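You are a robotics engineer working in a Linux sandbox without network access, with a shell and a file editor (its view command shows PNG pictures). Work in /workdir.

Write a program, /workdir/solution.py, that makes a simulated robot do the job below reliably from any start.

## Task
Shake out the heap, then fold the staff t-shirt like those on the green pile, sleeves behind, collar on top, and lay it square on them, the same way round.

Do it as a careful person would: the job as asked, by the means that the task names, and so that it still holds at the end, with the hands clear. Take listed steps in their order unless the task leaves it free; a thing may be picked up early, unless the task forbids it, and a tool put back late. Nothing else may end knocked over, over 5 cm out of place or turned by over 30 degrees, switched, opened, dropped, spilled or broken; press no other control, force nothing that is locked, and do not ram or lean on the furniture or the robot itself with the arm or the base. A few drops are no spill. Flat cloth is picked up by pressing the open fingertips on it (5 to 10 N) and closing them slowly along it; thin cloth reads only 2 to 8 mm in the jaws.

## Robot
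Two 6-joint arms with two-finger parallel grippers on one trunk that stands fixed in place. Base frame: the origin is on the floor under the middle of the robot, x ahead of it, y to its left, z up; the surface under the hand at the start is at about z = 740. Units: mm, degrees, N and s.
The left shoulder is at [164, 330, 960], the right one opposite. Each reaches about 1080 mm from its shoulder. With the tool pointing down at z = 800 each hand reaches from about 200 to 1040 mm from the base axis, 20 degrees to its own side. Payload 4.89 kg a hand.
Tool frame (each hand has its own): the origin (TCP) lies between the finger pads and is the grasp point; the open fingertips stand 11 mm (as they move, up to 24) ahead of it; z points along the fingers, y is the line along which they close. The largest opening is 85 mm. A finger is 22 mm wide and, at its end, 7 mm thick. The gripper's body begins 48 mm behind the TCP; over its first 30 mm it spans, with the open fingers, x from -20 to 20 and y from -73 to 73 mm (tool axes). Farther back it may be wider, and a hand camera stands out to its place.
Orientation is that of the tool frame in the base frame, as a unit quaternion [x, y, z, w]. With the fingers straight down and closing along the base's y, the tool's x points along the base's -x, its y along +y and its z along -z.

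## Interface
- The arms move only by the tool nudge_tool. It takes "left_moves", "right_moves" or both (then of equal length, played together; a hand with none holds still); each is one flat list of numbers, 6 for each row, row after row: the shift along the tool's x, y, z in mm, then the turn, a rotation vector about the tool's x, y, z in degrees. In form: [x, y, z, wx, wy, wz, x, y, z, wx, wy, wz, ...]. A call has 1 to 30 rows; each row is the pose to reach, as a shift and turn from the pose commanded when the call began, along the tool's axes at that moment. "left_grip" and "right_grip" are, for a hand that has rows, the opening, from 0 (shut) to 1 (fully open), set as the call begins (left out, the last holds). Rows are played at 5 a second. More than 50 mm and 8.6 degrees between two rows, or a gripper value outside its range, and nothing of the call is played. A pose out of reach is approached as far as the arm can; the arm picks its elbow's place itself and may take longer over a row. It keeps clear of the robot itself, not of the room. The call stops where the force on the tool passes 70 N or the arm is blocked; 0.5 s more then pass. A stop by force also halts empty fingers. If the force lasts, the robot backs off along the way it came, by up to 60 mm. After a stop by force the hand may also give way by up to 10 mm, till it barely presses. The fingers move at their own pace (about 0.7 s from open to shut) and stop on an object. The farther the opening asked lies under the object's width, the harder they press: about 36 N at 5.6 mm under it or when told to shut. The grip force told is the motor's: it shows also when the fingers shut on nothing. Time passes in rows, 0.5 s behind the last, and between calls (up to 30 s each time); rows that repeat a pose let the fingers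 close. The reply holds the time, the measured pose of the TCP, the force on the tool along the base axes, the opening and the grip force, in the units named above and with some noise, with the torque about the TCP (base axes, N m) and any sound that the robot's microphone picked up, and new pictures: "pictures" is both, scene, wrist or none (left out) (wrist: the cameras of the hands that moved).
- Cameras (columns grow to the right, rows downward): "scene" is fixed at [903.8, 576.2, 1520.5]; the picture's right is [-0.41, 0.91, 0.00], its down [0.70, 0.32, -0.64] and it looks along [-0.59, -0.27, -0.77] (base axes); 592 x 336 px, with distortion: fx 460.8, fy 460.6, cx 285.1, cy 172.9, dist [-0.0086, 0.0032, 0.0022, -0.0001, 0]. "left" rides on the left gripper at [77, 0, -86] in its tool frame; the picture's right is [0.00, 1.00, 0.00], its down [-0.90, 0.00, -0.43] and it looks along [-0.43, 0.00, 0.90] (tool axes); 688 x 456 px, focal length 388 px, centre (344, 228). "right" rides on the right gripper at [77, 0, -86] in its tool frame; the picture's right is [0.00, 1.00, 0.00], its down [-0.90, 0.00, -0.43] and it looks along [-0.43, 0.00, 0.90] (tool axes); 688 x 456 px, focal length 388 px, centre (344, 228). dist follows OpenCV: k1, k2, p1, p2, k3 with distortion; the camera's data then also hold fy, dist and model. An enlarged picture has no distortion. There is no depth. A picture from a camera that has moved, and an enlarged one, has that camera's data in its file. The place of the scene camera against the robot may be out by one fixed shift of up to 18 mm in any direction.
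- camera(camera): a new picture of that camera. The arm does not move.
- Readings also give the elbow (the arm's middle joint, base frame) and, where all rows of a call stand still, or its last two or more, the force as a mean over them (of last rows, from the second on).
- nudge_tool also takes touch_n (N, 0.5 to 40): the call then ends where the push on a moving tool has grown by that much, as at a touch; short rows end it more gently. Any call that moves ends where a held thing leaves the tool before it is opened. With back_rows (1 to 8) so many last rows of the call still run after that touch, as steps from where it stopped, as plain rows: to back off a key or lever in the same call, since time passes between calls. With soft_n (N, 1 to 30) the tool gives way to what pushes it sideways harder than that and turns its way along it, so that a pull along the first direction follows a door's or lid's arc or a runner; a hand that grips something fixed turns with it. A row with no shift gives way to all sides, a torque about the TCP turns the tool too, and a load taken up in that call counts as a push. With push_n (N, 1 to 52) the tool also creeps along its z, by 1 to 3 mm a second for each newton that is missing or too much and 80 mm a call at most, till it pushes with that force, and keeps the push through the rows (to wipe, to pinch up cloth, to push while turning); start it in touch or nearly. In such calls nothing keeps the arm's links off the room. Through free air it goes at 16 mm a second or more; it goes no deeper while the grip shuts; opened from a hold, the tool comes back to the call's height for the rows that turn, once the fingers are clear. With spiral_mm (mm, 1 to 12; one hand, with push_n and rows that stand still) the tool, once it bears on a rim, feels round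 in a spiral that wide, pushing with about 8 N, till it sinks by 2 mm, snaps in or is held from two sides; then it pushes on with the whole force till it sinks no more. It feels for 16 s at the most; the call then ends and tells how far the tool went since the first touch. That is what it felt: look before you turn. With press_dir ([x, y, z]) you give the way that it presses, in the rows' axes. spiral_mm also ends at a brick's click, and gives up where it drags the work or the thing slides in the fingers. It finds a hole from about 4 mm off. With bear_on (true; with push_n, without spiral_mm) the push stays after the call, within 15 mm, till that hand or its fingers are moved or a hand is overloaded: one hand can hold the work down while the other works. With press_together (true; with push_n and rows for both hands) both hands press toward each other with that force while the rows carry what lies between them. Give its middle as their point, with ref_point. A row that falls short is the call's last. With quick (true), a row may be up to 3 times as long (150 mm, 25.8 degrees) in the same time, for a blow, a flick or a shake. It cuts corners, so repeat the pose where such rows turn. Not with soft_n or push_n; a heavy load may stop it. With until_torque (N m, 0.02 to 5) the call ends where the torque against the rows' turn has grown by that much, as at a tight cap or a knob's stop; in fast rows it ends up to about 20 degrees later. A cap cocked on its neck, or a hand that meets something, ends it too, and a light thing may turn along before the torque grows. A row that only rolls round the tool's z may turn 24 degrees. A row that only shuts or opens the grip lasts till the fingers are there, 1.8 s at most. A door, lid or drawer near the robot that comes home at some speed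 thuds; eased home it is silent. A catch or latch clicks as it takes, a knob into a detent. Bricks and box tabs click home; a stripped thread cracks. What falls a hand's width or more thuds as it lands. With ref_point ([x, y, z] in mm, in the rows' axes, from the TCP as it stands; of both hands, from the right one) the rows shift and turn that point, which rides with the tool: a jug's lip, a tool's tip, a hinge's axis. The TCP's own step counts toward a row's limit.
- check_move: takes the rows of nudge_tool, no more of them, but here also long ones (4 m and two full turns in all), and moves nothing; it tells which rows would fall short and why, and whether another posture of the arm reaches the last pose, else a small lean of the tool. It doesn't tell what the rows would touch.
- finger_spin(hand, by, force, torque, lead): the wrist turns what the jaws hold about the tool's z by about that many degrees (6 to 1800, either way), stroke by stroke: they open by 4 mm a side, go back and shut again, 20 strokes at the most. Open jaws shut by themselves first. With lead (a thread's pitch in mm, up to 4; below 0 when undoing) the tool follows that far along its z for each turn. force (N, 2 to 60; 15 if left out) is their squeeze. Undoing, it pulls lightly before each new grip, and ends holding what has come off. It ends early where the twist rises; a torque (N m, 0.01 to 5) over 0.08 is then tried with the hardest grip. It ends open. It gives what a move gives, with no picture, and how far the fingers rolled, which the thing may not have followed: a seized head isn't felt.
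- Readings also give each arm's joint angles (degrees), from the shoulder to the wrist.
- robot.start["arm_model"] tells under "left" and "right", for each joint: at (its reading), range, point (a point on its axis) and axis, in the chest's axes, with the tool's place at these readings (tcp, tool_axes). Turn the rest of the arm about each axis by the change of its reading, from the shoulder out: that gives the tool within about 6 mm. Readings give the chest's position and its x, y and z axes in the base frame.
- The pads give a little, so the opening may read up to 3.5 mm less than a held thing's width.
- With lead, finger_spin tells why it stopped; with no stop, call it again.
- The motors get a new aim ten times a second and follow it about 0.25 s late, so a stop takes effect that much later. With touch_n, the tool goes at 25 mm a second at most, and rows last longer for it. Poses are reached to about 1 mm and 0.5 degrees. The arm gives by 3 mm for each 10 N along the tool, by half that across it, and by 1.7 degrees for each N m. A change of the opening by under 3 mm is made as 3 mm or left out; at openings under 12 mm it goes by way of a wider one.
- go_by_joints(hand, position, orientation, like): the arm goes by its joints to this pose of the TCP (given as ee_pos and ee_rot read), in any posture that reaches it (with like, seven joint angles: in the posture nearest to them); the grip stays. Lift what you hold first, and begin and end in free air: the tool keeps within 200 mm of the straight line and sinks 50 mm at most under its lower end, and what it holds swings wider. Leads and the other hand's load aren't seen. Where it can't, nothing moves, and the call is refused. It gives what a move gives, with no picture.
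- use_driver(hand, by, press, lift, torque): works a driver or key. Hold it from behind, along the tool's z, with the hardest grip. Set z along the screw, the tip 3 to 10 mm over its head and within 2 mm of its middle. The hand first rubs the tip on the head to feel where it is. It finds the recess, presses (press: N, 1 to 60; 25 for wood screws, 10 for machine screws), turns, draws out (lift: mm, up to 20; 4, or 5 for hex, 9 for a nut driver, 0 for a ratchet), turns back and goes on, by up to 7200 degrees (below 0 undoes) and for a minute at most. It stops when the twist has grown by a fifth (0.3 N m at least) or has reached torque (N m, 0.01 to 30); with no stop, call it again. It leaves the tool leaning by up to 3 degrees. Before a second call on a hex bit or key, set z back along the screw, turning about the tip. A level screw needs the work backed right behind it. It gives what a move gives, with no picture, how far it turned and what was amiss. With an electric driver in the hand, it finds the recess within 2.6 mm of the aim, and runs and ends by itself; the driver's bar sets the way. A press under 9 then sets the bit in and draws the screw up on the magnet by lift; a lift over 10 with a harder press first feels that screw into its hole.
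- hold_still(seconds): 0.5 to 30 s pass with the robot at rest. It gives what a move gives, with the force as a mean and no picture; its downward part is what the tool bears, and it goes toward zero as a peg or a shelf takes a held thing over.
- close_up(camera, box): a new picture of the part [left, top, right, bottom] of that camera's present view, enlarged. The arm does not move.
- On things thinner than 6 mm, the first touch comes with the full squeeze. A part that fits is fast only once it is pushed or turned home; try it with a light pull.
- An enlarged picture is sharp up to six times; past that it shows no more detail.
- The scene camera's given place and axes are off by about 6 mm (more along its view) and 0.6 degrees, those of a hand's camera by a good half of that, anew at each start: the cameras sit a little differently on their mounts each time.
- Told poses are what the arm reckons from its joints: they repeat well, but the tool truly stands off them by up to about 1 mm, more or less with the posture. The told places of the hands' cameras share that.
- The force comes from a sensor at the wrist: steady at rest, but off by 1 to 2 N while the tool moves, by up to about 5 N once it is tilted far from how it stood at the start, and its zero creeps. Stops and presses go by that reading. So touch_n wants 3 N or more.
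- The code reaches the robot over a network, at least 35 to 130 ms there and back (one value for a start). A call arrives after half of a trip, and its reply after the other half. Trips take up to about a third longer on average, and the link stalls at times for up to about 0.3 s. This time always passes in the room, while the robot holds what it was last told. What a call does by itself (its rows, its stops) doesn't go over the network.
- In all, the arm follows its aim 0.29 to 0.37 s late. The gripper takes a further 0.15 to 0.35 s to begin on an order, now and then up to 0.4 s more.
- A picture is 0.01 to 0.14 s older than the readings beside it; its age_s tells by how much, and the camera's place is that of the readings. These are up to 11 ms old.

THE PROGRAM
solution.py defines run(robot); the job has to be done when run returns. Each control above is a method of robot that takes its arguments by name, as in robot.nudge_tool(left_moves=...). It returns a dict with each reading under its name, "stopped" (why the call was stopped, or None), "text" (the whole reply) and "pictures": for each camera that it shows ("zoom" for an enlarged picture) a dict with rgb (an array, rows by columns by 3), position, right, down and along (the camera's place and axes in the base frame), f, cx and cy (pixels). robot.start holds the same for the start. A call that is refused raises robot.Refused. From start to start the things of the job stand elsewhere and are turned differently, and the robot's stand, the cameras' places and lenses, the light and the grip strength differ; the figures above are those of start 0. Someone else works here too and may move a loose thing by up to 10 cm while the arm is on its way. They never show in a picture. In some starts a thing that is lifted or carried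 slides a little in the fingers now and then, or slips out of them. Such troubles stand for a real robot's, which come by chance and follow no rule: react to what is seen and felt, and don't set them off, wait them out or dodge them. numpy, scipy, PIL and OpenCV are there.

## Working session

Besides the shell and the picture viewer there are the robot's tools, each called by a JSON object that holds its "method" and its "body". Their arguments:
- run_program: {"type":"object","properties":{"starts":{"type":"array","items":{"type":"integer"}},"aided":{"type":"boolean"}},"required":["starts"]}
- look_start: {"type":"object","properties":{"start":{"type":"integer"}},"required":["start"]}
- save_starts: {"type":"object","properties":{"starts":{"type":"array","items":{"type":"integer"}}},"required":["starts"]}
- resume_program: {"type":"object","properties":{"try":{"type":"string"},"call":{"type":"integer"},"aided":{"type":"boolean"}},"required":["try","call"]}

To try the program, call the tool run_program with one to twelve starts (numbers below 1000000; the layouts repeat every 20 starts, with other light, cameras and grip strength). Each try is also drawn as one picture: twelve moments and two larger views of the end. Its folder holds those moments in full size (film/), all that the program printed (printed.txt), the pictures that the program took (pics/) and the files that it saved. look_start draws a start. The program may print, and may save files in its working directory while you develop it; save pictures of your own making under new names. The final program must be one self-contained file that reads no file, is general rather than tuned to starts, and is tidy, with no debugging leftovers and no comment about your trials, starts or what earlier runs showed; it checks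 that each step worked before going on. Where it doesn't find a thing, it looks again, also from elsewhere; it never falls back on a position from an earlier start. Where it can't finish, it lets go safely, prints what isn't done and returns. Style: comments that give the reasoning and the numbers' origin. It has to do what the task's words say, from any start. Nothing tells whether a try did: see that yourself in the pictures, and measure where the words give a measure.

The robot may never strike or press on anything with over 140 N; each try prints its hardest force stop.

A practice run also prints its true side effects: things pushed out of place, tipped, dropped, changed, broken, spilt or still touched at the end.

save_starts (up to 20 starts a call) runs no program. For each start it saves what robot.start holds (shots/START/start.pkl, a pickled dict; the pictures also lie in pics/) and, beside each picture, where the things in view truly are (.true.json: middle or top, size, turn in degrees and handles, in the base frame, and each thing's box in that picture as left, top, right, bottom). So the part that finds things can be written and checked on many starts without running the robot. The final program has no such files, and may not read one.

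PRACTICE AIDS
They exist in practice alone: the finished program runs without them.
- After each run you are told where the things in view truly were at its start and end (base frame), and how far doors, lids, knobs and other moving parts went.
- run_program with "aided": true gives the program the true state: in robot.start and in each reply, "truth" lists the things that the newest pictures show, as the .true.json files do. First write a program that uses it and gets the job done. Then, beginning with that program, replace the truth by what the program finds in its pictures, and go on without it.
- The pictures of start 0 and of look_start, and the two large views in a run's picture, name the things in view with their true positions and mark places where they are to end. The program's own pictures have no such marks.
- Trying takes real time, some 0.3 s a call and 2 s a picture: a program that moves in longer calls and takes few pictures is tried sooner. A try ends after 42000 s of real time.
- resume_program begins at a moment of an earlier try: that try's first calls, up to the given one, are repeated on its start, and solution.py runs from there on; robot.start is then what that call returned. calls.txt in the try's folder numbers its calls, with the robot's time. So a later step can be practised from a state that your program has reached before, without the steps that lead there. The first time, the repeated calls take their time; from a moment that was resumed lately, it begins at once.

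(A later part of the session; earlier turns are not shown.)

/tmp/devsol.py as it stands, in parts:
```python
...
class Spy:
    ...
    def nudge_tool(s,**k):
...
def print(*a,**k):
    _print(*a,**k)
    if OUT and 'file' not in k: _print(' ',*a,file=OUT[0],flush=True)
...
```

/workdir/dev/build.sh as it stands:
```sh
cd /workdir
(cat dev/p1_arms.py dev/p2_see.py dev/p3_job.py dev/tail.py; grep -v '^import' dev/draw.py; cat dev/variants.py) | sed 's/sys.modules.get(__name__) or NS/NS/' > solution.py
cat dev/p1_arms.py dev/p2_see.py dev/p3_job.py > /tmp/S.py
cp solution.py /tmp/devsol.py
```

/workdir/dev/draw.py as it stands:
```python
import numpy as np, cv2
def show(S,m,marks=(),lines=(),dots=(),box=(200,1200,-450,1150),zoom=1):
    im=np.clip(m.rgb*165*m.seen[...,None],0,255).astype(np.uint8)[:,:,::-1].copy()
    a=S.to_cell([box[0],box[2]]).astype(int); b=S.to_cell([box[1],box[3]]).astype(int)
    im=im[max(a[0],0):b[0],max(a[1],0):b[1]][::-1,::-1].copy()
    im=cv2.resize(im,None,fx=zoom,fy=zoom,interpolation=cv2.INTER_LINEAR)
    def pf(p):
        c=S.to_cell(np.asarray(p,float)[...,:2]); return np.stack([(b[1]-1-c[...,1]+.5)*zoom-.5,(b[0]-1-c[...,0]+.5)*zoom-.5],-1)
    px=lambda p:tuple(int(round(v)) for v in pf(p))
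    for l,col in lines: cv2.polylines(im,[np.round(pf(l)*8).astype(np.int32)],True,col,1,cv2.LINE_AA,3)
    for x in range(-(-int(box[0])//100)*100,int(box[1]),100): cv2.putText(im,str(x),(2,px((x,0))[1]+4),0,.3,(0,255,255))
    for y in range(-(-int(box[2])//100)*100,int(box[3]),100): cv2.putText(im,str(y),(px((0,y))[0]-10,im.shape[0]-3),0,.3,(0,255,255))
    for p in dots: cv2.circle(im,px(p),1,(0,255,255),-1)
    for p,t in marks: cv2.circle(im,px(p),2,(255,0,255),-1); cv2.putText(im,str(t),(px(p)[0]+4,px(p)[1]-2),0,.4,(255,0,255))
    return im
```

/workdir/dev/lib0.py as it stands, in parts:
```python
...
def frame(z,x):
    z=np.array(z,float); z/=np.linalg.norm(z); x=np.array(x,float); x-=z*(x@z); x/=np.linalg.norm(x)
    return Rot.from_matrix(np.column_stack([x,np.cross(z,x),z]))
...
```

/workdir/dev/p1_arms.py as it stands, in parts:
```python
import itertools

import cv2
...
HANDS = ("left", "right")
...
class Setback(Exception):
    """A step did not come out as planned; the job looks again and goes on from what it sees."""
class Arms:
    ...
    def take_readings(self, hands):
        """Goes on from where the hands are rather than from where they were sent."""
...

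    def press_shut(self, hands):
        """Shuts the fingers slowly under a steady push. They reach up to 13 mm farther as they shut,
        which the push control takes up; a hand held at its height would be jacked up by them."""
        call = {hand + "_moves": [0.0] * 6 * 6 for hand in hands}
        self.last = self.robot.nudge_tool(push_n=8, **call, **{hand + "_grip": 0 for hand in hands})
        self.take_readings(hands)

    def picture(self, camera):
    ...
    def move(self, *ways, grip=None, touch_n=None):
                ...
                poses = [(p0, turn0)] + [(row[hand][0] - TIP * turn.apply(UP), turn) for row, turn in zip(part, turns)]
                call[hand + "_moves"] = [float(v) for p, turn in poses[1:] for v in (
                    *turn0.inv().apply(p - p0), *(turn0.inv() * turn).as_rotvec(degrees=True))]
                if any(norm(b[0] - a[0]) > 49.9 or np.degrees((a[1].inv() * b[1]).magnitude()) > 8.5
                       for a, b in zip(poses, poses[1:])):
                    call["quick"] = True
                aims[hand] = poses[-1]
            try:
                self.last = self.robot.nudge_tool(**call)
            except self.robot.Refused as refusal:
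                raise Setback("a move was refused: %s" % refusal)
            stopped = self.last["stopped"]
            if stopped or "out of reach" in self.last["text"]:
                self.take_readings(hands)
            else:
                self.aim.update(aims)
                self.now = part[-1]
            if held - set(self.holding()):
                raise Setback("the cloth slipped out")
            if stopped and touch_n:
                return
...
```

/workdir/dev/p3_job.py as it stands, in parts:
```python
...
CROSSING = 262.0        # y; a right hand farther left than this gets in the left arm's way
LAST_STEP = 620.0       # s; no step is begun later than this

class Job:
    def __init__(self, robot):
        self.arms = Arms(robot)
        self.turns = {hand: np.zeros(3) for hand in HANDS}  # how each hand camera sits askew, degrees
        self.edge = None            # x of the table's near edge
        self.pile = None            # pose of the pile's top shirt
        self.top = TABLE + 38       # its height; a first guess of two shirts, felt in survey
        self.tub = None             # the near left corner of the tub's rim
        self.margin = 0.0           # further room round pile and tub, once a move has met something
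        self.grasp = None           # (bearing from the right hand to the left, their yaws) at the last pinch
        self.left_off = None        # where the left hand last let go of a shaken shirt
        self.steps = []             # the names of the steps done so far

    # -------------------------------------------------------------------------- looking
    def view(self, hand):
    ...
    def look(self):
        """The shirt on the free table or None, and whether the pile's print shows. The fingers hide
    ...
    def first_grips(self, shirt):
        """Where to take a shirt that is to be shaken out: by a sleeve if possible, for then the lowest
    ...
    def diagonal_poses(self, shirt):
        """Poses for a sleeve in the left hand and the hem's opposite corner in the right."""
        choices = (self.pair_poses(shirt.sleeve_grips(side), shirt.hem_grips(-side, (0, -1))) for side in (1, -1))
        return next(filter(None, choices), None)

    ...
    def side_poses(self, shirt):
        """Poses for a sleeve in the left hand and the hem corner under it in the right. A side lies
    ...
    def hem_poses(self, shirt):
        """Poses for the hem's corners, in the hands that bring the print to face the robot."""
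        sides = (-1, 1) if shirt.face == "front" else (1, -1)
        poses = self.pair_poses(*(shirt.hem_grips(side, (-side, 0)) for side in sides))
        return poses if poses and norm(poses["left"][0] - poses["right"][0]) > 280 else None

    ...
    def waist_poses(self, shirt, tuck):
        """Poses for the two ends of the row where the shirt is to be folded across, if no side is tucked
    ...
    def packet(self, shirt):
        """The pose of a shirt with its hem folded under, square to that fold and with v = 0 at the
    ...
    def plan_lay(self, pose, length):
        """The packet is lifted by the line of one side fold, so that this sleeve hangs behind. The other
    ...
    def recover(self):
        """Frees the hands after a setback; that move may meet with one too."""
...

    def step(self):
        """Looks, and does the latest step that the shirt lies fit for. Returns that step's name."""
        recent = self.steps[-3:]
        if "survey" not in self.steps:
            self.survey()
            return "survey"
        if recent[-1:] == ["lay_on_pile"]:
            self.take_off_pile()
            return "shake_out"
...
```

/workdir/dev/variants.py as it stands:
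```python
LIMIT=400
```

View /tmp/m.png

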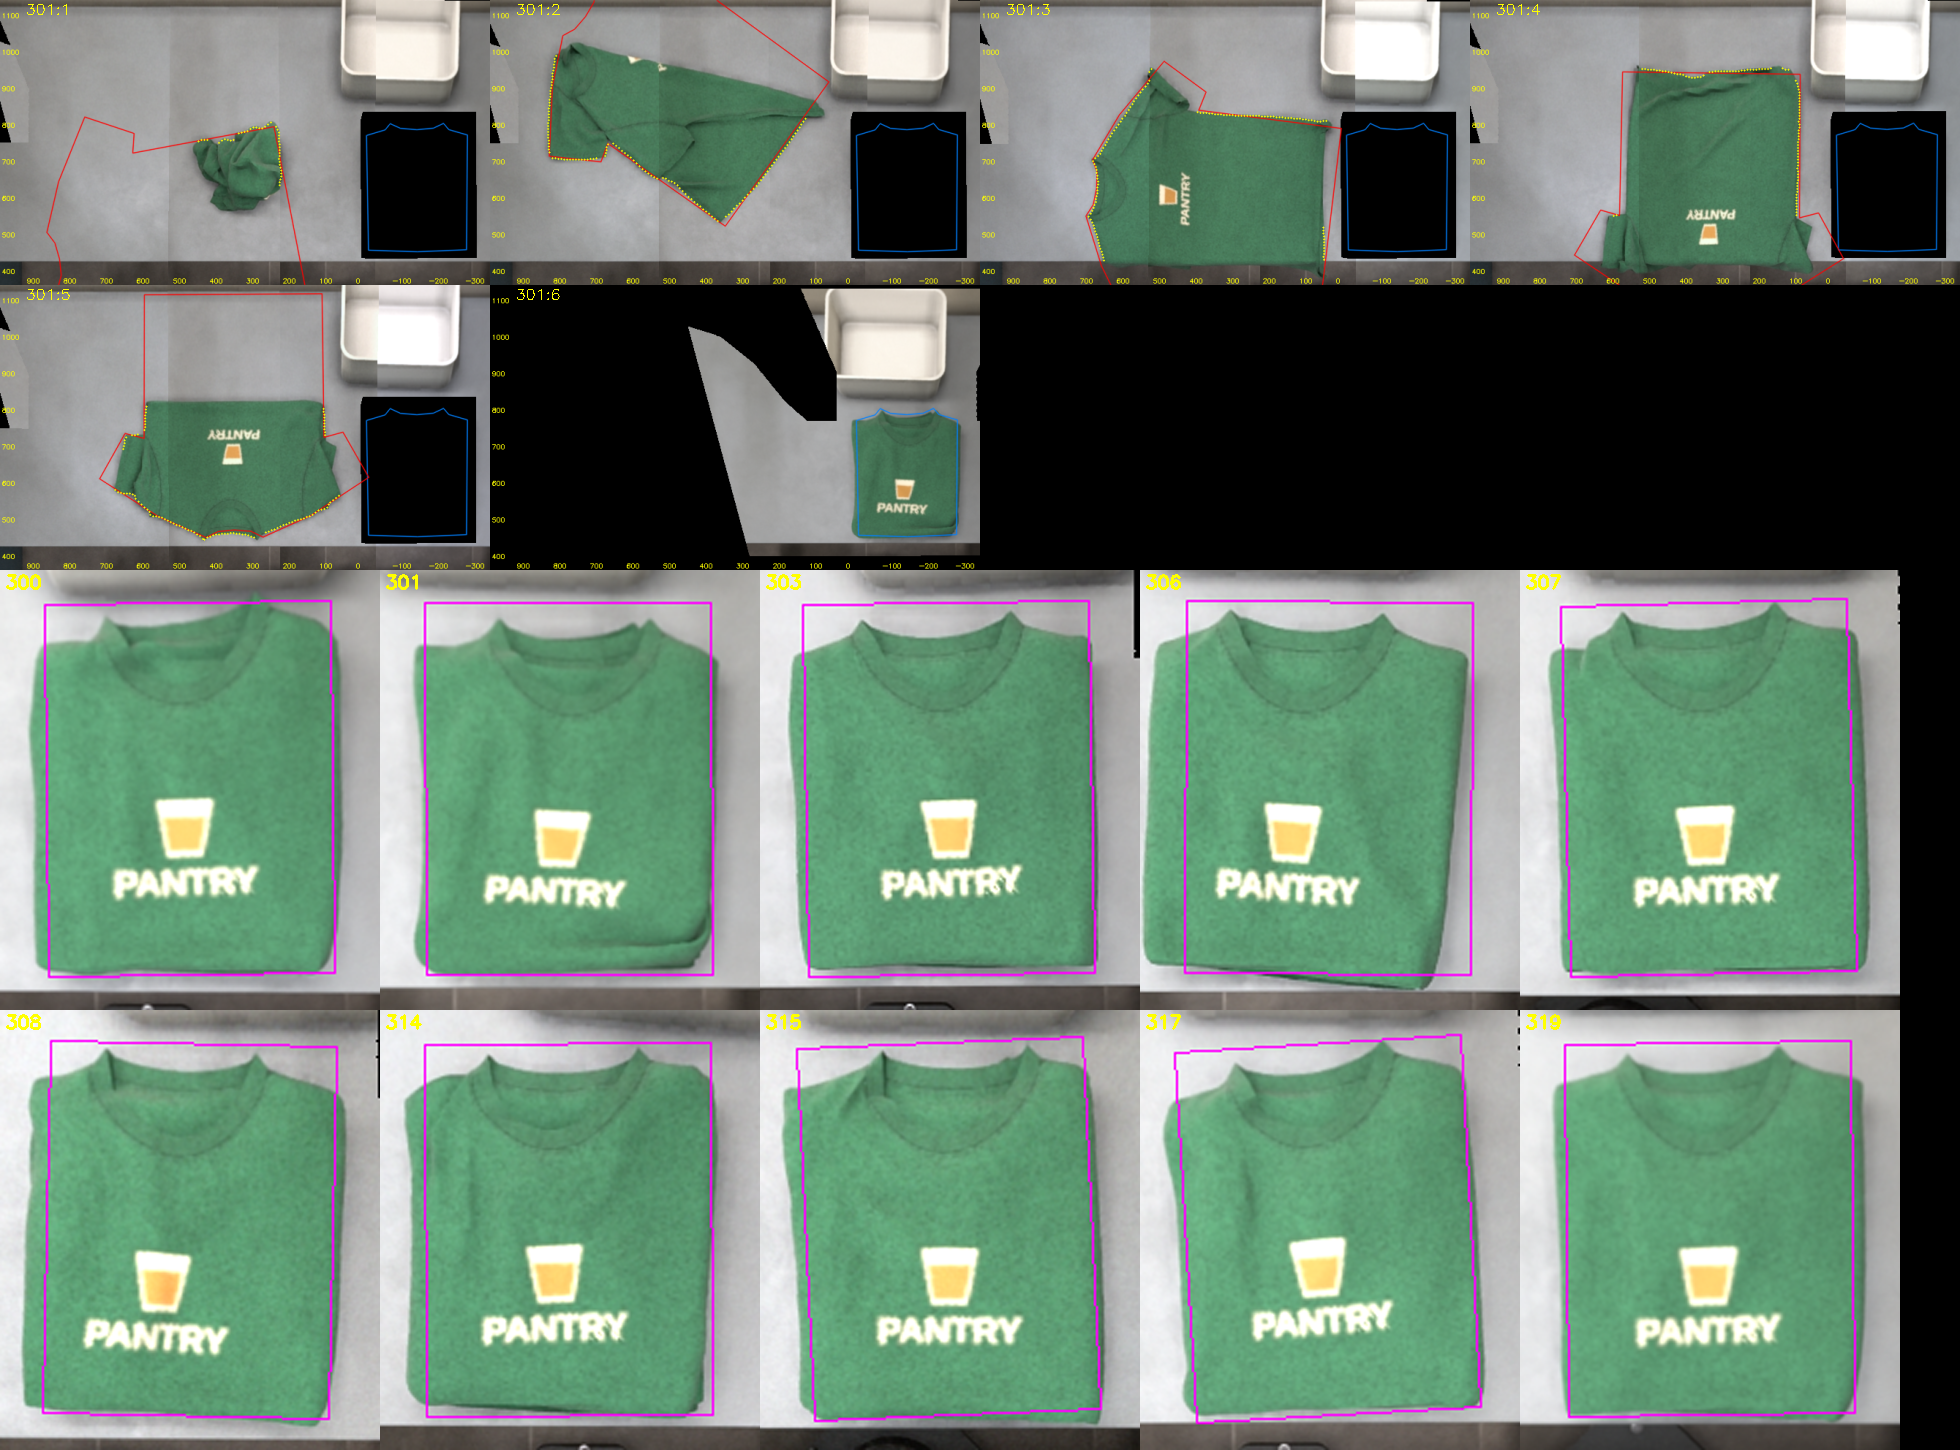

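```bash
cd /workdir; for s in 301 313; do echo $s $(ls runs/024_start$s/pics/*.png | wc -l) $(grep -c camera runs/024_start$s/calls.txt); done; cat runs/024_start301/pics/121_right.json; ls runs/024_start313/pics/*.png | xargs -n1 basename | tr '\n' ' '; cat runs/024_start301/film/*.json 2>/dev/null | head -3; ls runs/024_start301 runs/024_start301/film
```

```text
301 41 38
313 69 66
{"position": [521.8, -147.2, 1351.5], "right": [-0.0011, 1.0, -0.0006], "down": [0.9524, 0.0012, 0.3047], "along": [0.3047, -0.0002, -0.9524], "f": 388.5, "cx": 344.0, "cy": 228.0, "age_s": 0.029}000_left.png 000_right.png 000_scene.png 002_left.png 003_right.png 005_left.png 006_right.png 009_left.png 010_right.png 016_left.png 017_right.png 019_left.png 022_left.png 029_right.png 036_scene.png 041_left.png 042_right.png 044_left.png 047_left.png 052_scene.png 057_left.png 058_right.png 060_left.png 063_left.png 070_scene.png 075_left.png 076_right.png 078_left.png 081_left.png 088_right.png 095_scene.png 100_left.png 101_right.png 103_left.png 105_left.png 112_right.png 120_right.png 126_scene.png 130_left.png 131_right.png 134_left.png 136_left.png 142_right.png 148_scene.png 152_left.png 153_right.png 156_left.png 158_left.png 164_right.png 170_scene.png 174_left.png 175_right.png 177_left.png 179_left.png 185_right.png 191_scene.png 195_left.png 196_right.png 198_left.png 200_left.png 206_right.png 213_right.png 219_scene.png 224_left.png 225_right.png 227_left.png 229_left.png 235_right.png 241_scene.png runs/024_start301:
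calls.txt
film
film.png
log.pkl
log.txt
pics
printed.txt
solution.py
v01_look.png
v02_look.png
v03_tail.png
v04_look.png
v05_look.png
v06_look.png
v07_look.png
v08_final.png

runs/024_start301/film:
00_0s.png
01_20s.png
02_31s.png
03_53s.png
04_63s.png
05_83s.png
06_94s.png
07_111s.png
08_124s.png
09_143s.png
10_164s.png
11_177s.png
```

```bash
cd /workdir; for s in 300 301 303 306 307 308 314 315 317 319; do echo == $s $(grep -m1 -o "top [0-9]*" runs/024_start$s/printed.txt); grep "lay_on_pile [0-9]" runs/024_start$s/log.txt | cut -c1-170 | head -4; done; grep -n "look:\|final\|flaws\|done" runs/024_start306/printed.txt | cut -c1-120
```

```text
== 300 top 777
[108 lay_on_pile 30] t=200.2 real=14405 l:[422, -261, 1069] L56 F[2.5, -0.1, -1.8] w6.5 r:[661, -256, 1072] L56 F[-1.7, -0.9, 2.8] w6.8
[109 lay_on_pile 13] t=203.5 real=14967 l:[421, 30, 808] L56 F[2.8, 0.1, 1.3] w6.5 r:[659, 30, 813] L43 F[-0.3, 0.0, 6.3] w6.8
[110 lay_on_pile 9] t=206.3 real=15388 l:[420, 80, 886] L56 F[-0.6, -0.4, -1.9] w19.4 r:[658, 76, 894] L30 F[0.5, 0.0, 1.6] w20.2
[111 lay_on_pile 22] t=211.5 real=15731 l:[464, 797, 1245] L0 F[-0.2, -0.3, -0.1] w30.2 r:[426, -219, 894] L0 F[-0.4, -0.4, -0.7] w29.9
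== 301 top 778
[93 lay_on_pile 30] t=163.7 real=10289 l:[709, -310, 1069] L56 F[0.3, -0.7, -0.4] w7.2 r:[470, -311, 1071] L56 F[-0.1, -2.1, 0.2] w7.2
[94 lay_on_pile 13] t=167.1 real=10728 l:[708, -18, 806] L56 F[0.2, 0.2, 2.1] w7.2 r:[468, -20, 807] L56 F[-0.6, -1.9, 1.8] w7.2
[95 lay_on_pile 9] t=169.7 real=11126 l:[708, 28, 890] L42 F[1.2, 0.2, -0.3] w20.0 r:[467, 30, 887] L56 F[-1.3, -2.2, 0.6] w20.0
[96 lay_on_pile 22] t=174.9 real=11530 l:[512, 744, 1245] L0 F[0.1, 0.0, -0.4] w30.1 r:[472, -271, 892] L0 F[0.3, -0.4, -0.1] w30.1
== 303 top 778
[94 lay_on_pile 30] t=174.8 real=10913 l:[428, -259, 1072] L56 F[5.3, 0.3, 7.0] w6.8 r:[674, -255, 1071] L56 F[-4.1, -1.2, -2.1] w6.8
[95 lay_on_pile 13] t=178.2 real=11652 l:[424, 31, 808] L56 F[4.2, 1.1, 8.1] w6.8 r:[668, 32, 812] L42 F[-2.4, -0.7, 2.3] w6.8
[96 lay_on_pile 9] t=181.0 real=12120 l:[424, 81, 887] L56 F[2.0, -0.8, 7.2] w19.6 r:[668, 78, 894] L30 F[-0.8, -1.1, -1.4] w20.1
[97 lay_on_pile 22] t=186.3 real=12375 l:[469, 801, 1244] L0 F[-0.8, -0.7, 0.4] w29.6 r:[424, -220, 894] L0 F[0.0, -0.1, 0.2] w29.9
== 306 top 778
[180 lay_on_pile 30] t=336.5 real=20382 l:[525, -290, 1067] L55 F[10.0, 1.4, -1.3] w6.8 r:[774, -291, 1075] L42 F[-3.7, 0.8, -1.7] w7.2
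[181 lay_on_pile 13] t=339.8 real=20567 l:[528, 3, 806] L56 F[7.1, 2.0, 1.1] w6.8 r:[773, -4, 814] L30 F[-2.4, 0.5, 1.6] w7.2
[182 lay_on_pile 9] t=342.3 real=20679 l:[527, 52, 884] L56 F[4.9, 1.4, -1.7] w19.6 r:[768, 44, 893] L30 F[0.9, 0.5, -1.3] w20.0
[183 lay_on_pile 22] t=347.5 real=20784 l:[562, 764, 1246] L0 F[-0.2, 0.6, 0.4] w29.5 r:[527, -248, 893] L0 F[0.2, -1.0, -0.4] w30.1
== 307 top 779
[102 lay_on_pile 30] t=179.6 real=12763 l:[582, -385, 1069] L56 F[0.8, -0.5, 0.8] w7.3 r:[336, -390, 1071] L56 F[1.5, -0.2, 3.3] w6.4
[103 lay_on_pile 13] t=183.0 real=13172 l:[575, -93, 807] L56 F[0.7, 0.4, 3.1] w7.3 r:[328, -99, 808] L56 F[1.3, 1.2, 5.5] w6.4
[104 lay_on_pile 9] t=185.5 real=13400 l:[574, -43, 886] L56 F[1.2, 0.1, 1.0] w20.0 r:[327, -49, 888] L56 F[0.5, 0.7, 3.9] w20.5
[105 lay_on_pile 22] t=190.7 real=13536 l:[365, 671, 1246] L0 F[0.1, 0.1, 0.6] w29.9 r:[336, -354, 893] L10 F[0.6, -0.1, -1.0] w30.4
== 308 top 777
[113 lay_on_pile 30] t=202.8 real=13406 l:[680, -308, 1069] L56 F[1.1, -0.2, -2.8] w8.1 r:[427, -303, 1069] L56 F[3.3, 2.3, 0.0] w6.3
[114 lay_on_pile 13] t=206.2 real=13759 l:[685, -17, 807] L56 F[1.1, -1.1, 1.9] w8.1 r:[434, -12, 806] L56 F[2.7, 2.5, 2.1] w6.9
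[115 lay_on_pile 9] t=208.8 real=14140 l:[686, 25, 893] L30 F[0.7, -0.6, -1.3] w20.1 r:[434, 34, 890] L42 F[1.1, 1.1, -0.3] w19.5
[116 lay_on_pile 21] t=213.9 real=14379 l:[468, 752, 1244] L0 F[0.2, -0.7, -0.5] w30.0 r:[427, -263, 890] L0 F[0.2, -0.4, 0.0] w29.7
== 314 top 778
[104 lay_on_pile 30] t=175.9 real=10741 l:[670, -128, 1070] L56 F[-2.2, -1.1, -1.4] w6.7 r:[421, -129, 1072] L56 F[1.8, -1.9, -1.4] w6.7
[105 lay_on_pile 13] t=179.3 real=11367 l:[668, 163, 807] L56 F[-2.1, -1.3, 2.3] w7.2 r:[420, 161, 809] L56 F[0.7, -2.1, 2.8] w6.7
[106 lay_on_pile 9] t=182.6 real=12010 l:[668, 212, 885] L56 F[-0.1, -1.2, -1.7] w20.0 r:[420, 199, 896] L20 F[0.0, -0.8, 0.3] w20.0
[107 lay_on_pile 22] t=187.8 real=12208 l:[470, 926, 1243] L0 F[0.1, 0.3, 0.1] w30.1 r:[420, -90, 893] L0 F[-0.3, 0.0, 0.5] w30.1
== 315 top 777
[176 lay_on_pile 30] t=297.3 real=17453 l:[560, -292, 1068] L56 F[-1.7, -4.9, 1.5] w7.6 r:[324, -302, 1070] L56 F[-0.5, -1.5, -3.0] w6.8
[177 lay_on_pile 13] t=300.6 real=17667 l:[548, -1, 806] L56 F[-0.8, -6.4, 5.6] w7.6 r:[310, -12, 806] L56 F[-0.3, -0.7, -0.7] w6.8
[178 lay_on_pile 9] t=303.0 real=17913 l:[546, 50, 885] L56 F[-0.8, -5.2, 1.7] w19.8 r:[309, 35, 891] L42 F[0.3, -1.2, -2.1] w20.1
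[179 lay_on_pile 22] t=308.1 real=18056 l:[365, 767, 1244] L0 F[0.7, -0.3, -0.5] w30.4 r:[326, -262, 892] L0 F[-0.5, 0.1, -0.1] w30.0
== 317 top 779
[83 lay_on_pile 30] t=147.0 real=10423 l:[664, -262, 1072] L56 F[-1.8, 1.4, -1.9] w6.8 r:[422, -276, 1071] L56 F[1.0, 1.5, 1.0] w6.8
[84 lay_on_pile 13] t=150.3 real=10819 l:[648, 29, 808] L56 F[-1.6, 1.3, -0.3] w6.8 r:[408, 12, 813] L42 F[1.0, 1.6, 4.8] w6.8
[85 lay_on_pile 9] t=152.8 real=11226 l:[646, 71, 895] L30 F[0.0, 0.6, -0.9] w19.6 r:[405, 62, 892] L42 F[0.3, 1.0, 0.9] w20.0
[86 lay_on_pile 21] t=157.6 real=11638 l:[461, 796, 1243] L0 F[0.3, 0.1, -0.3] w29.6 r:[422, -235, 892] L0 F[0.5, -0.1, -0.1] w30.0
== 319 top 779
[132 lay_on_pile 30] t=238.1 real=16628 l:[619, -333, 1072] L56 F[-1.0, -1.5, 0.9] w6.5 r:[369, -335, 1072] L56 F[2.8, 0.5, -1.3] w6.8
[133 lay_on_pile 13] t=241.4 real=16872 l:[616, -42, 808] L56 F[-0.2, -1.4, 3.1] w6.5 r:[366, -44, 808] L56 F[1.9, 0.5, 1.3] w6.8
[134 lay_on_pile 9] t=243.9 real=17003 l:[616, 8, 887] L56 F[0.0, -1.0, 1.5] w20.4 r:[365, 6, 887] L56 F[1.9, 0.1, -1.0] w19.7
[135 lay_on_pile 22] t=249.0 real=17199 l:[412, 723, 1242] L0 F[-0.2, 0.2, 0.4] w30.3 r:[366, -296, 893] L0 F[-0.2, -0.3, -0.7] w29.6
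1:done: survey t=14
2:look: edge 472 pile [ 687. -126.] -180.3 top 778 tub [450.  50.]; shirt [ 909. -195.] way 94.5 matched 320 spill 0 spr
4:done: shake_out t=52
5:look: edge 472 pile [ 687. -126.] -180.4 top 778 tub [452.  50.]; shirt [706. 748.] way -47.1 matched 1056 spill 64 sp
7:done: lay_by_side t=75
8:look: edge 472 pile [ 687. -127.] -181.3 top 778 tub [450.  50.]; shirt [577. 605.] way 275.0 matched 640 spill 40 spr
10:done: shake_out t=115
11:look: edge 472 pile [ 687. -126.] -180.4 top 778 tub [450.  50.]; shirt [624. 739.] way 315.2 matched 1184 spill 0 sp
12:done: lay_by_side t=139
13:look: edge 472 pile [ 687. -127.] -181.3 top 778 tub [450.  50.]; shirt [650. 671.] way -87.4 matched 1024 spill 0 sp
15:done: lay_by_hem t=164
16:look: edge 472 pile [ 688. -127.] -180.3 top 778 tub [450.  53.]; shirt [681. 827.] way 270.6 matched 824 spill 0 spr
18:done: shake_out t=202
19:look: edge 472 pile [ 688. -127.] -180.3 top 778 tub [452.  51.]; shirt [597. 328.] way 37.3 matched 1120 spill 0 spr
22:done: shake_out t=242
23:look: edge 472 pile [ 687. -127.] -180.2 top 778 tub [450.  51.]; shirt [691. 752.] way -53.8 matched 1056 spill 8 sp
25:done: lay_by_side t=266
26:look: edge 472 pile [ 687. -126.] -180.2 top 778 tub [450.  54.]; shirt [615. 679.] way 275.1 matched 1024 spill 0 sp
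27:done: lay_by_hem t=289
28:look: edge 472 pile [ 687. -127.] -180.2 top 778 tub [450.  53.]; shirt [319. 419.] way 1.7 matched 664 spill 0 sprea
30:done: fold_hem_under t=312
31:look: edge 472 pile [ 688. -127.] -180.2 top 778 tub [450.  53.]; shirt [465. 372.] way 0.9 matched 656 spill 0 sprea
34:done: lay_on_pile t=348
35:final: [-134. -168.]..[181. 199.] shift [39.  1.] turn -4.1
36:flaws: ['it overhangs the pile by 41 mm', "it lies 39 mm off the pile's middle"]
```

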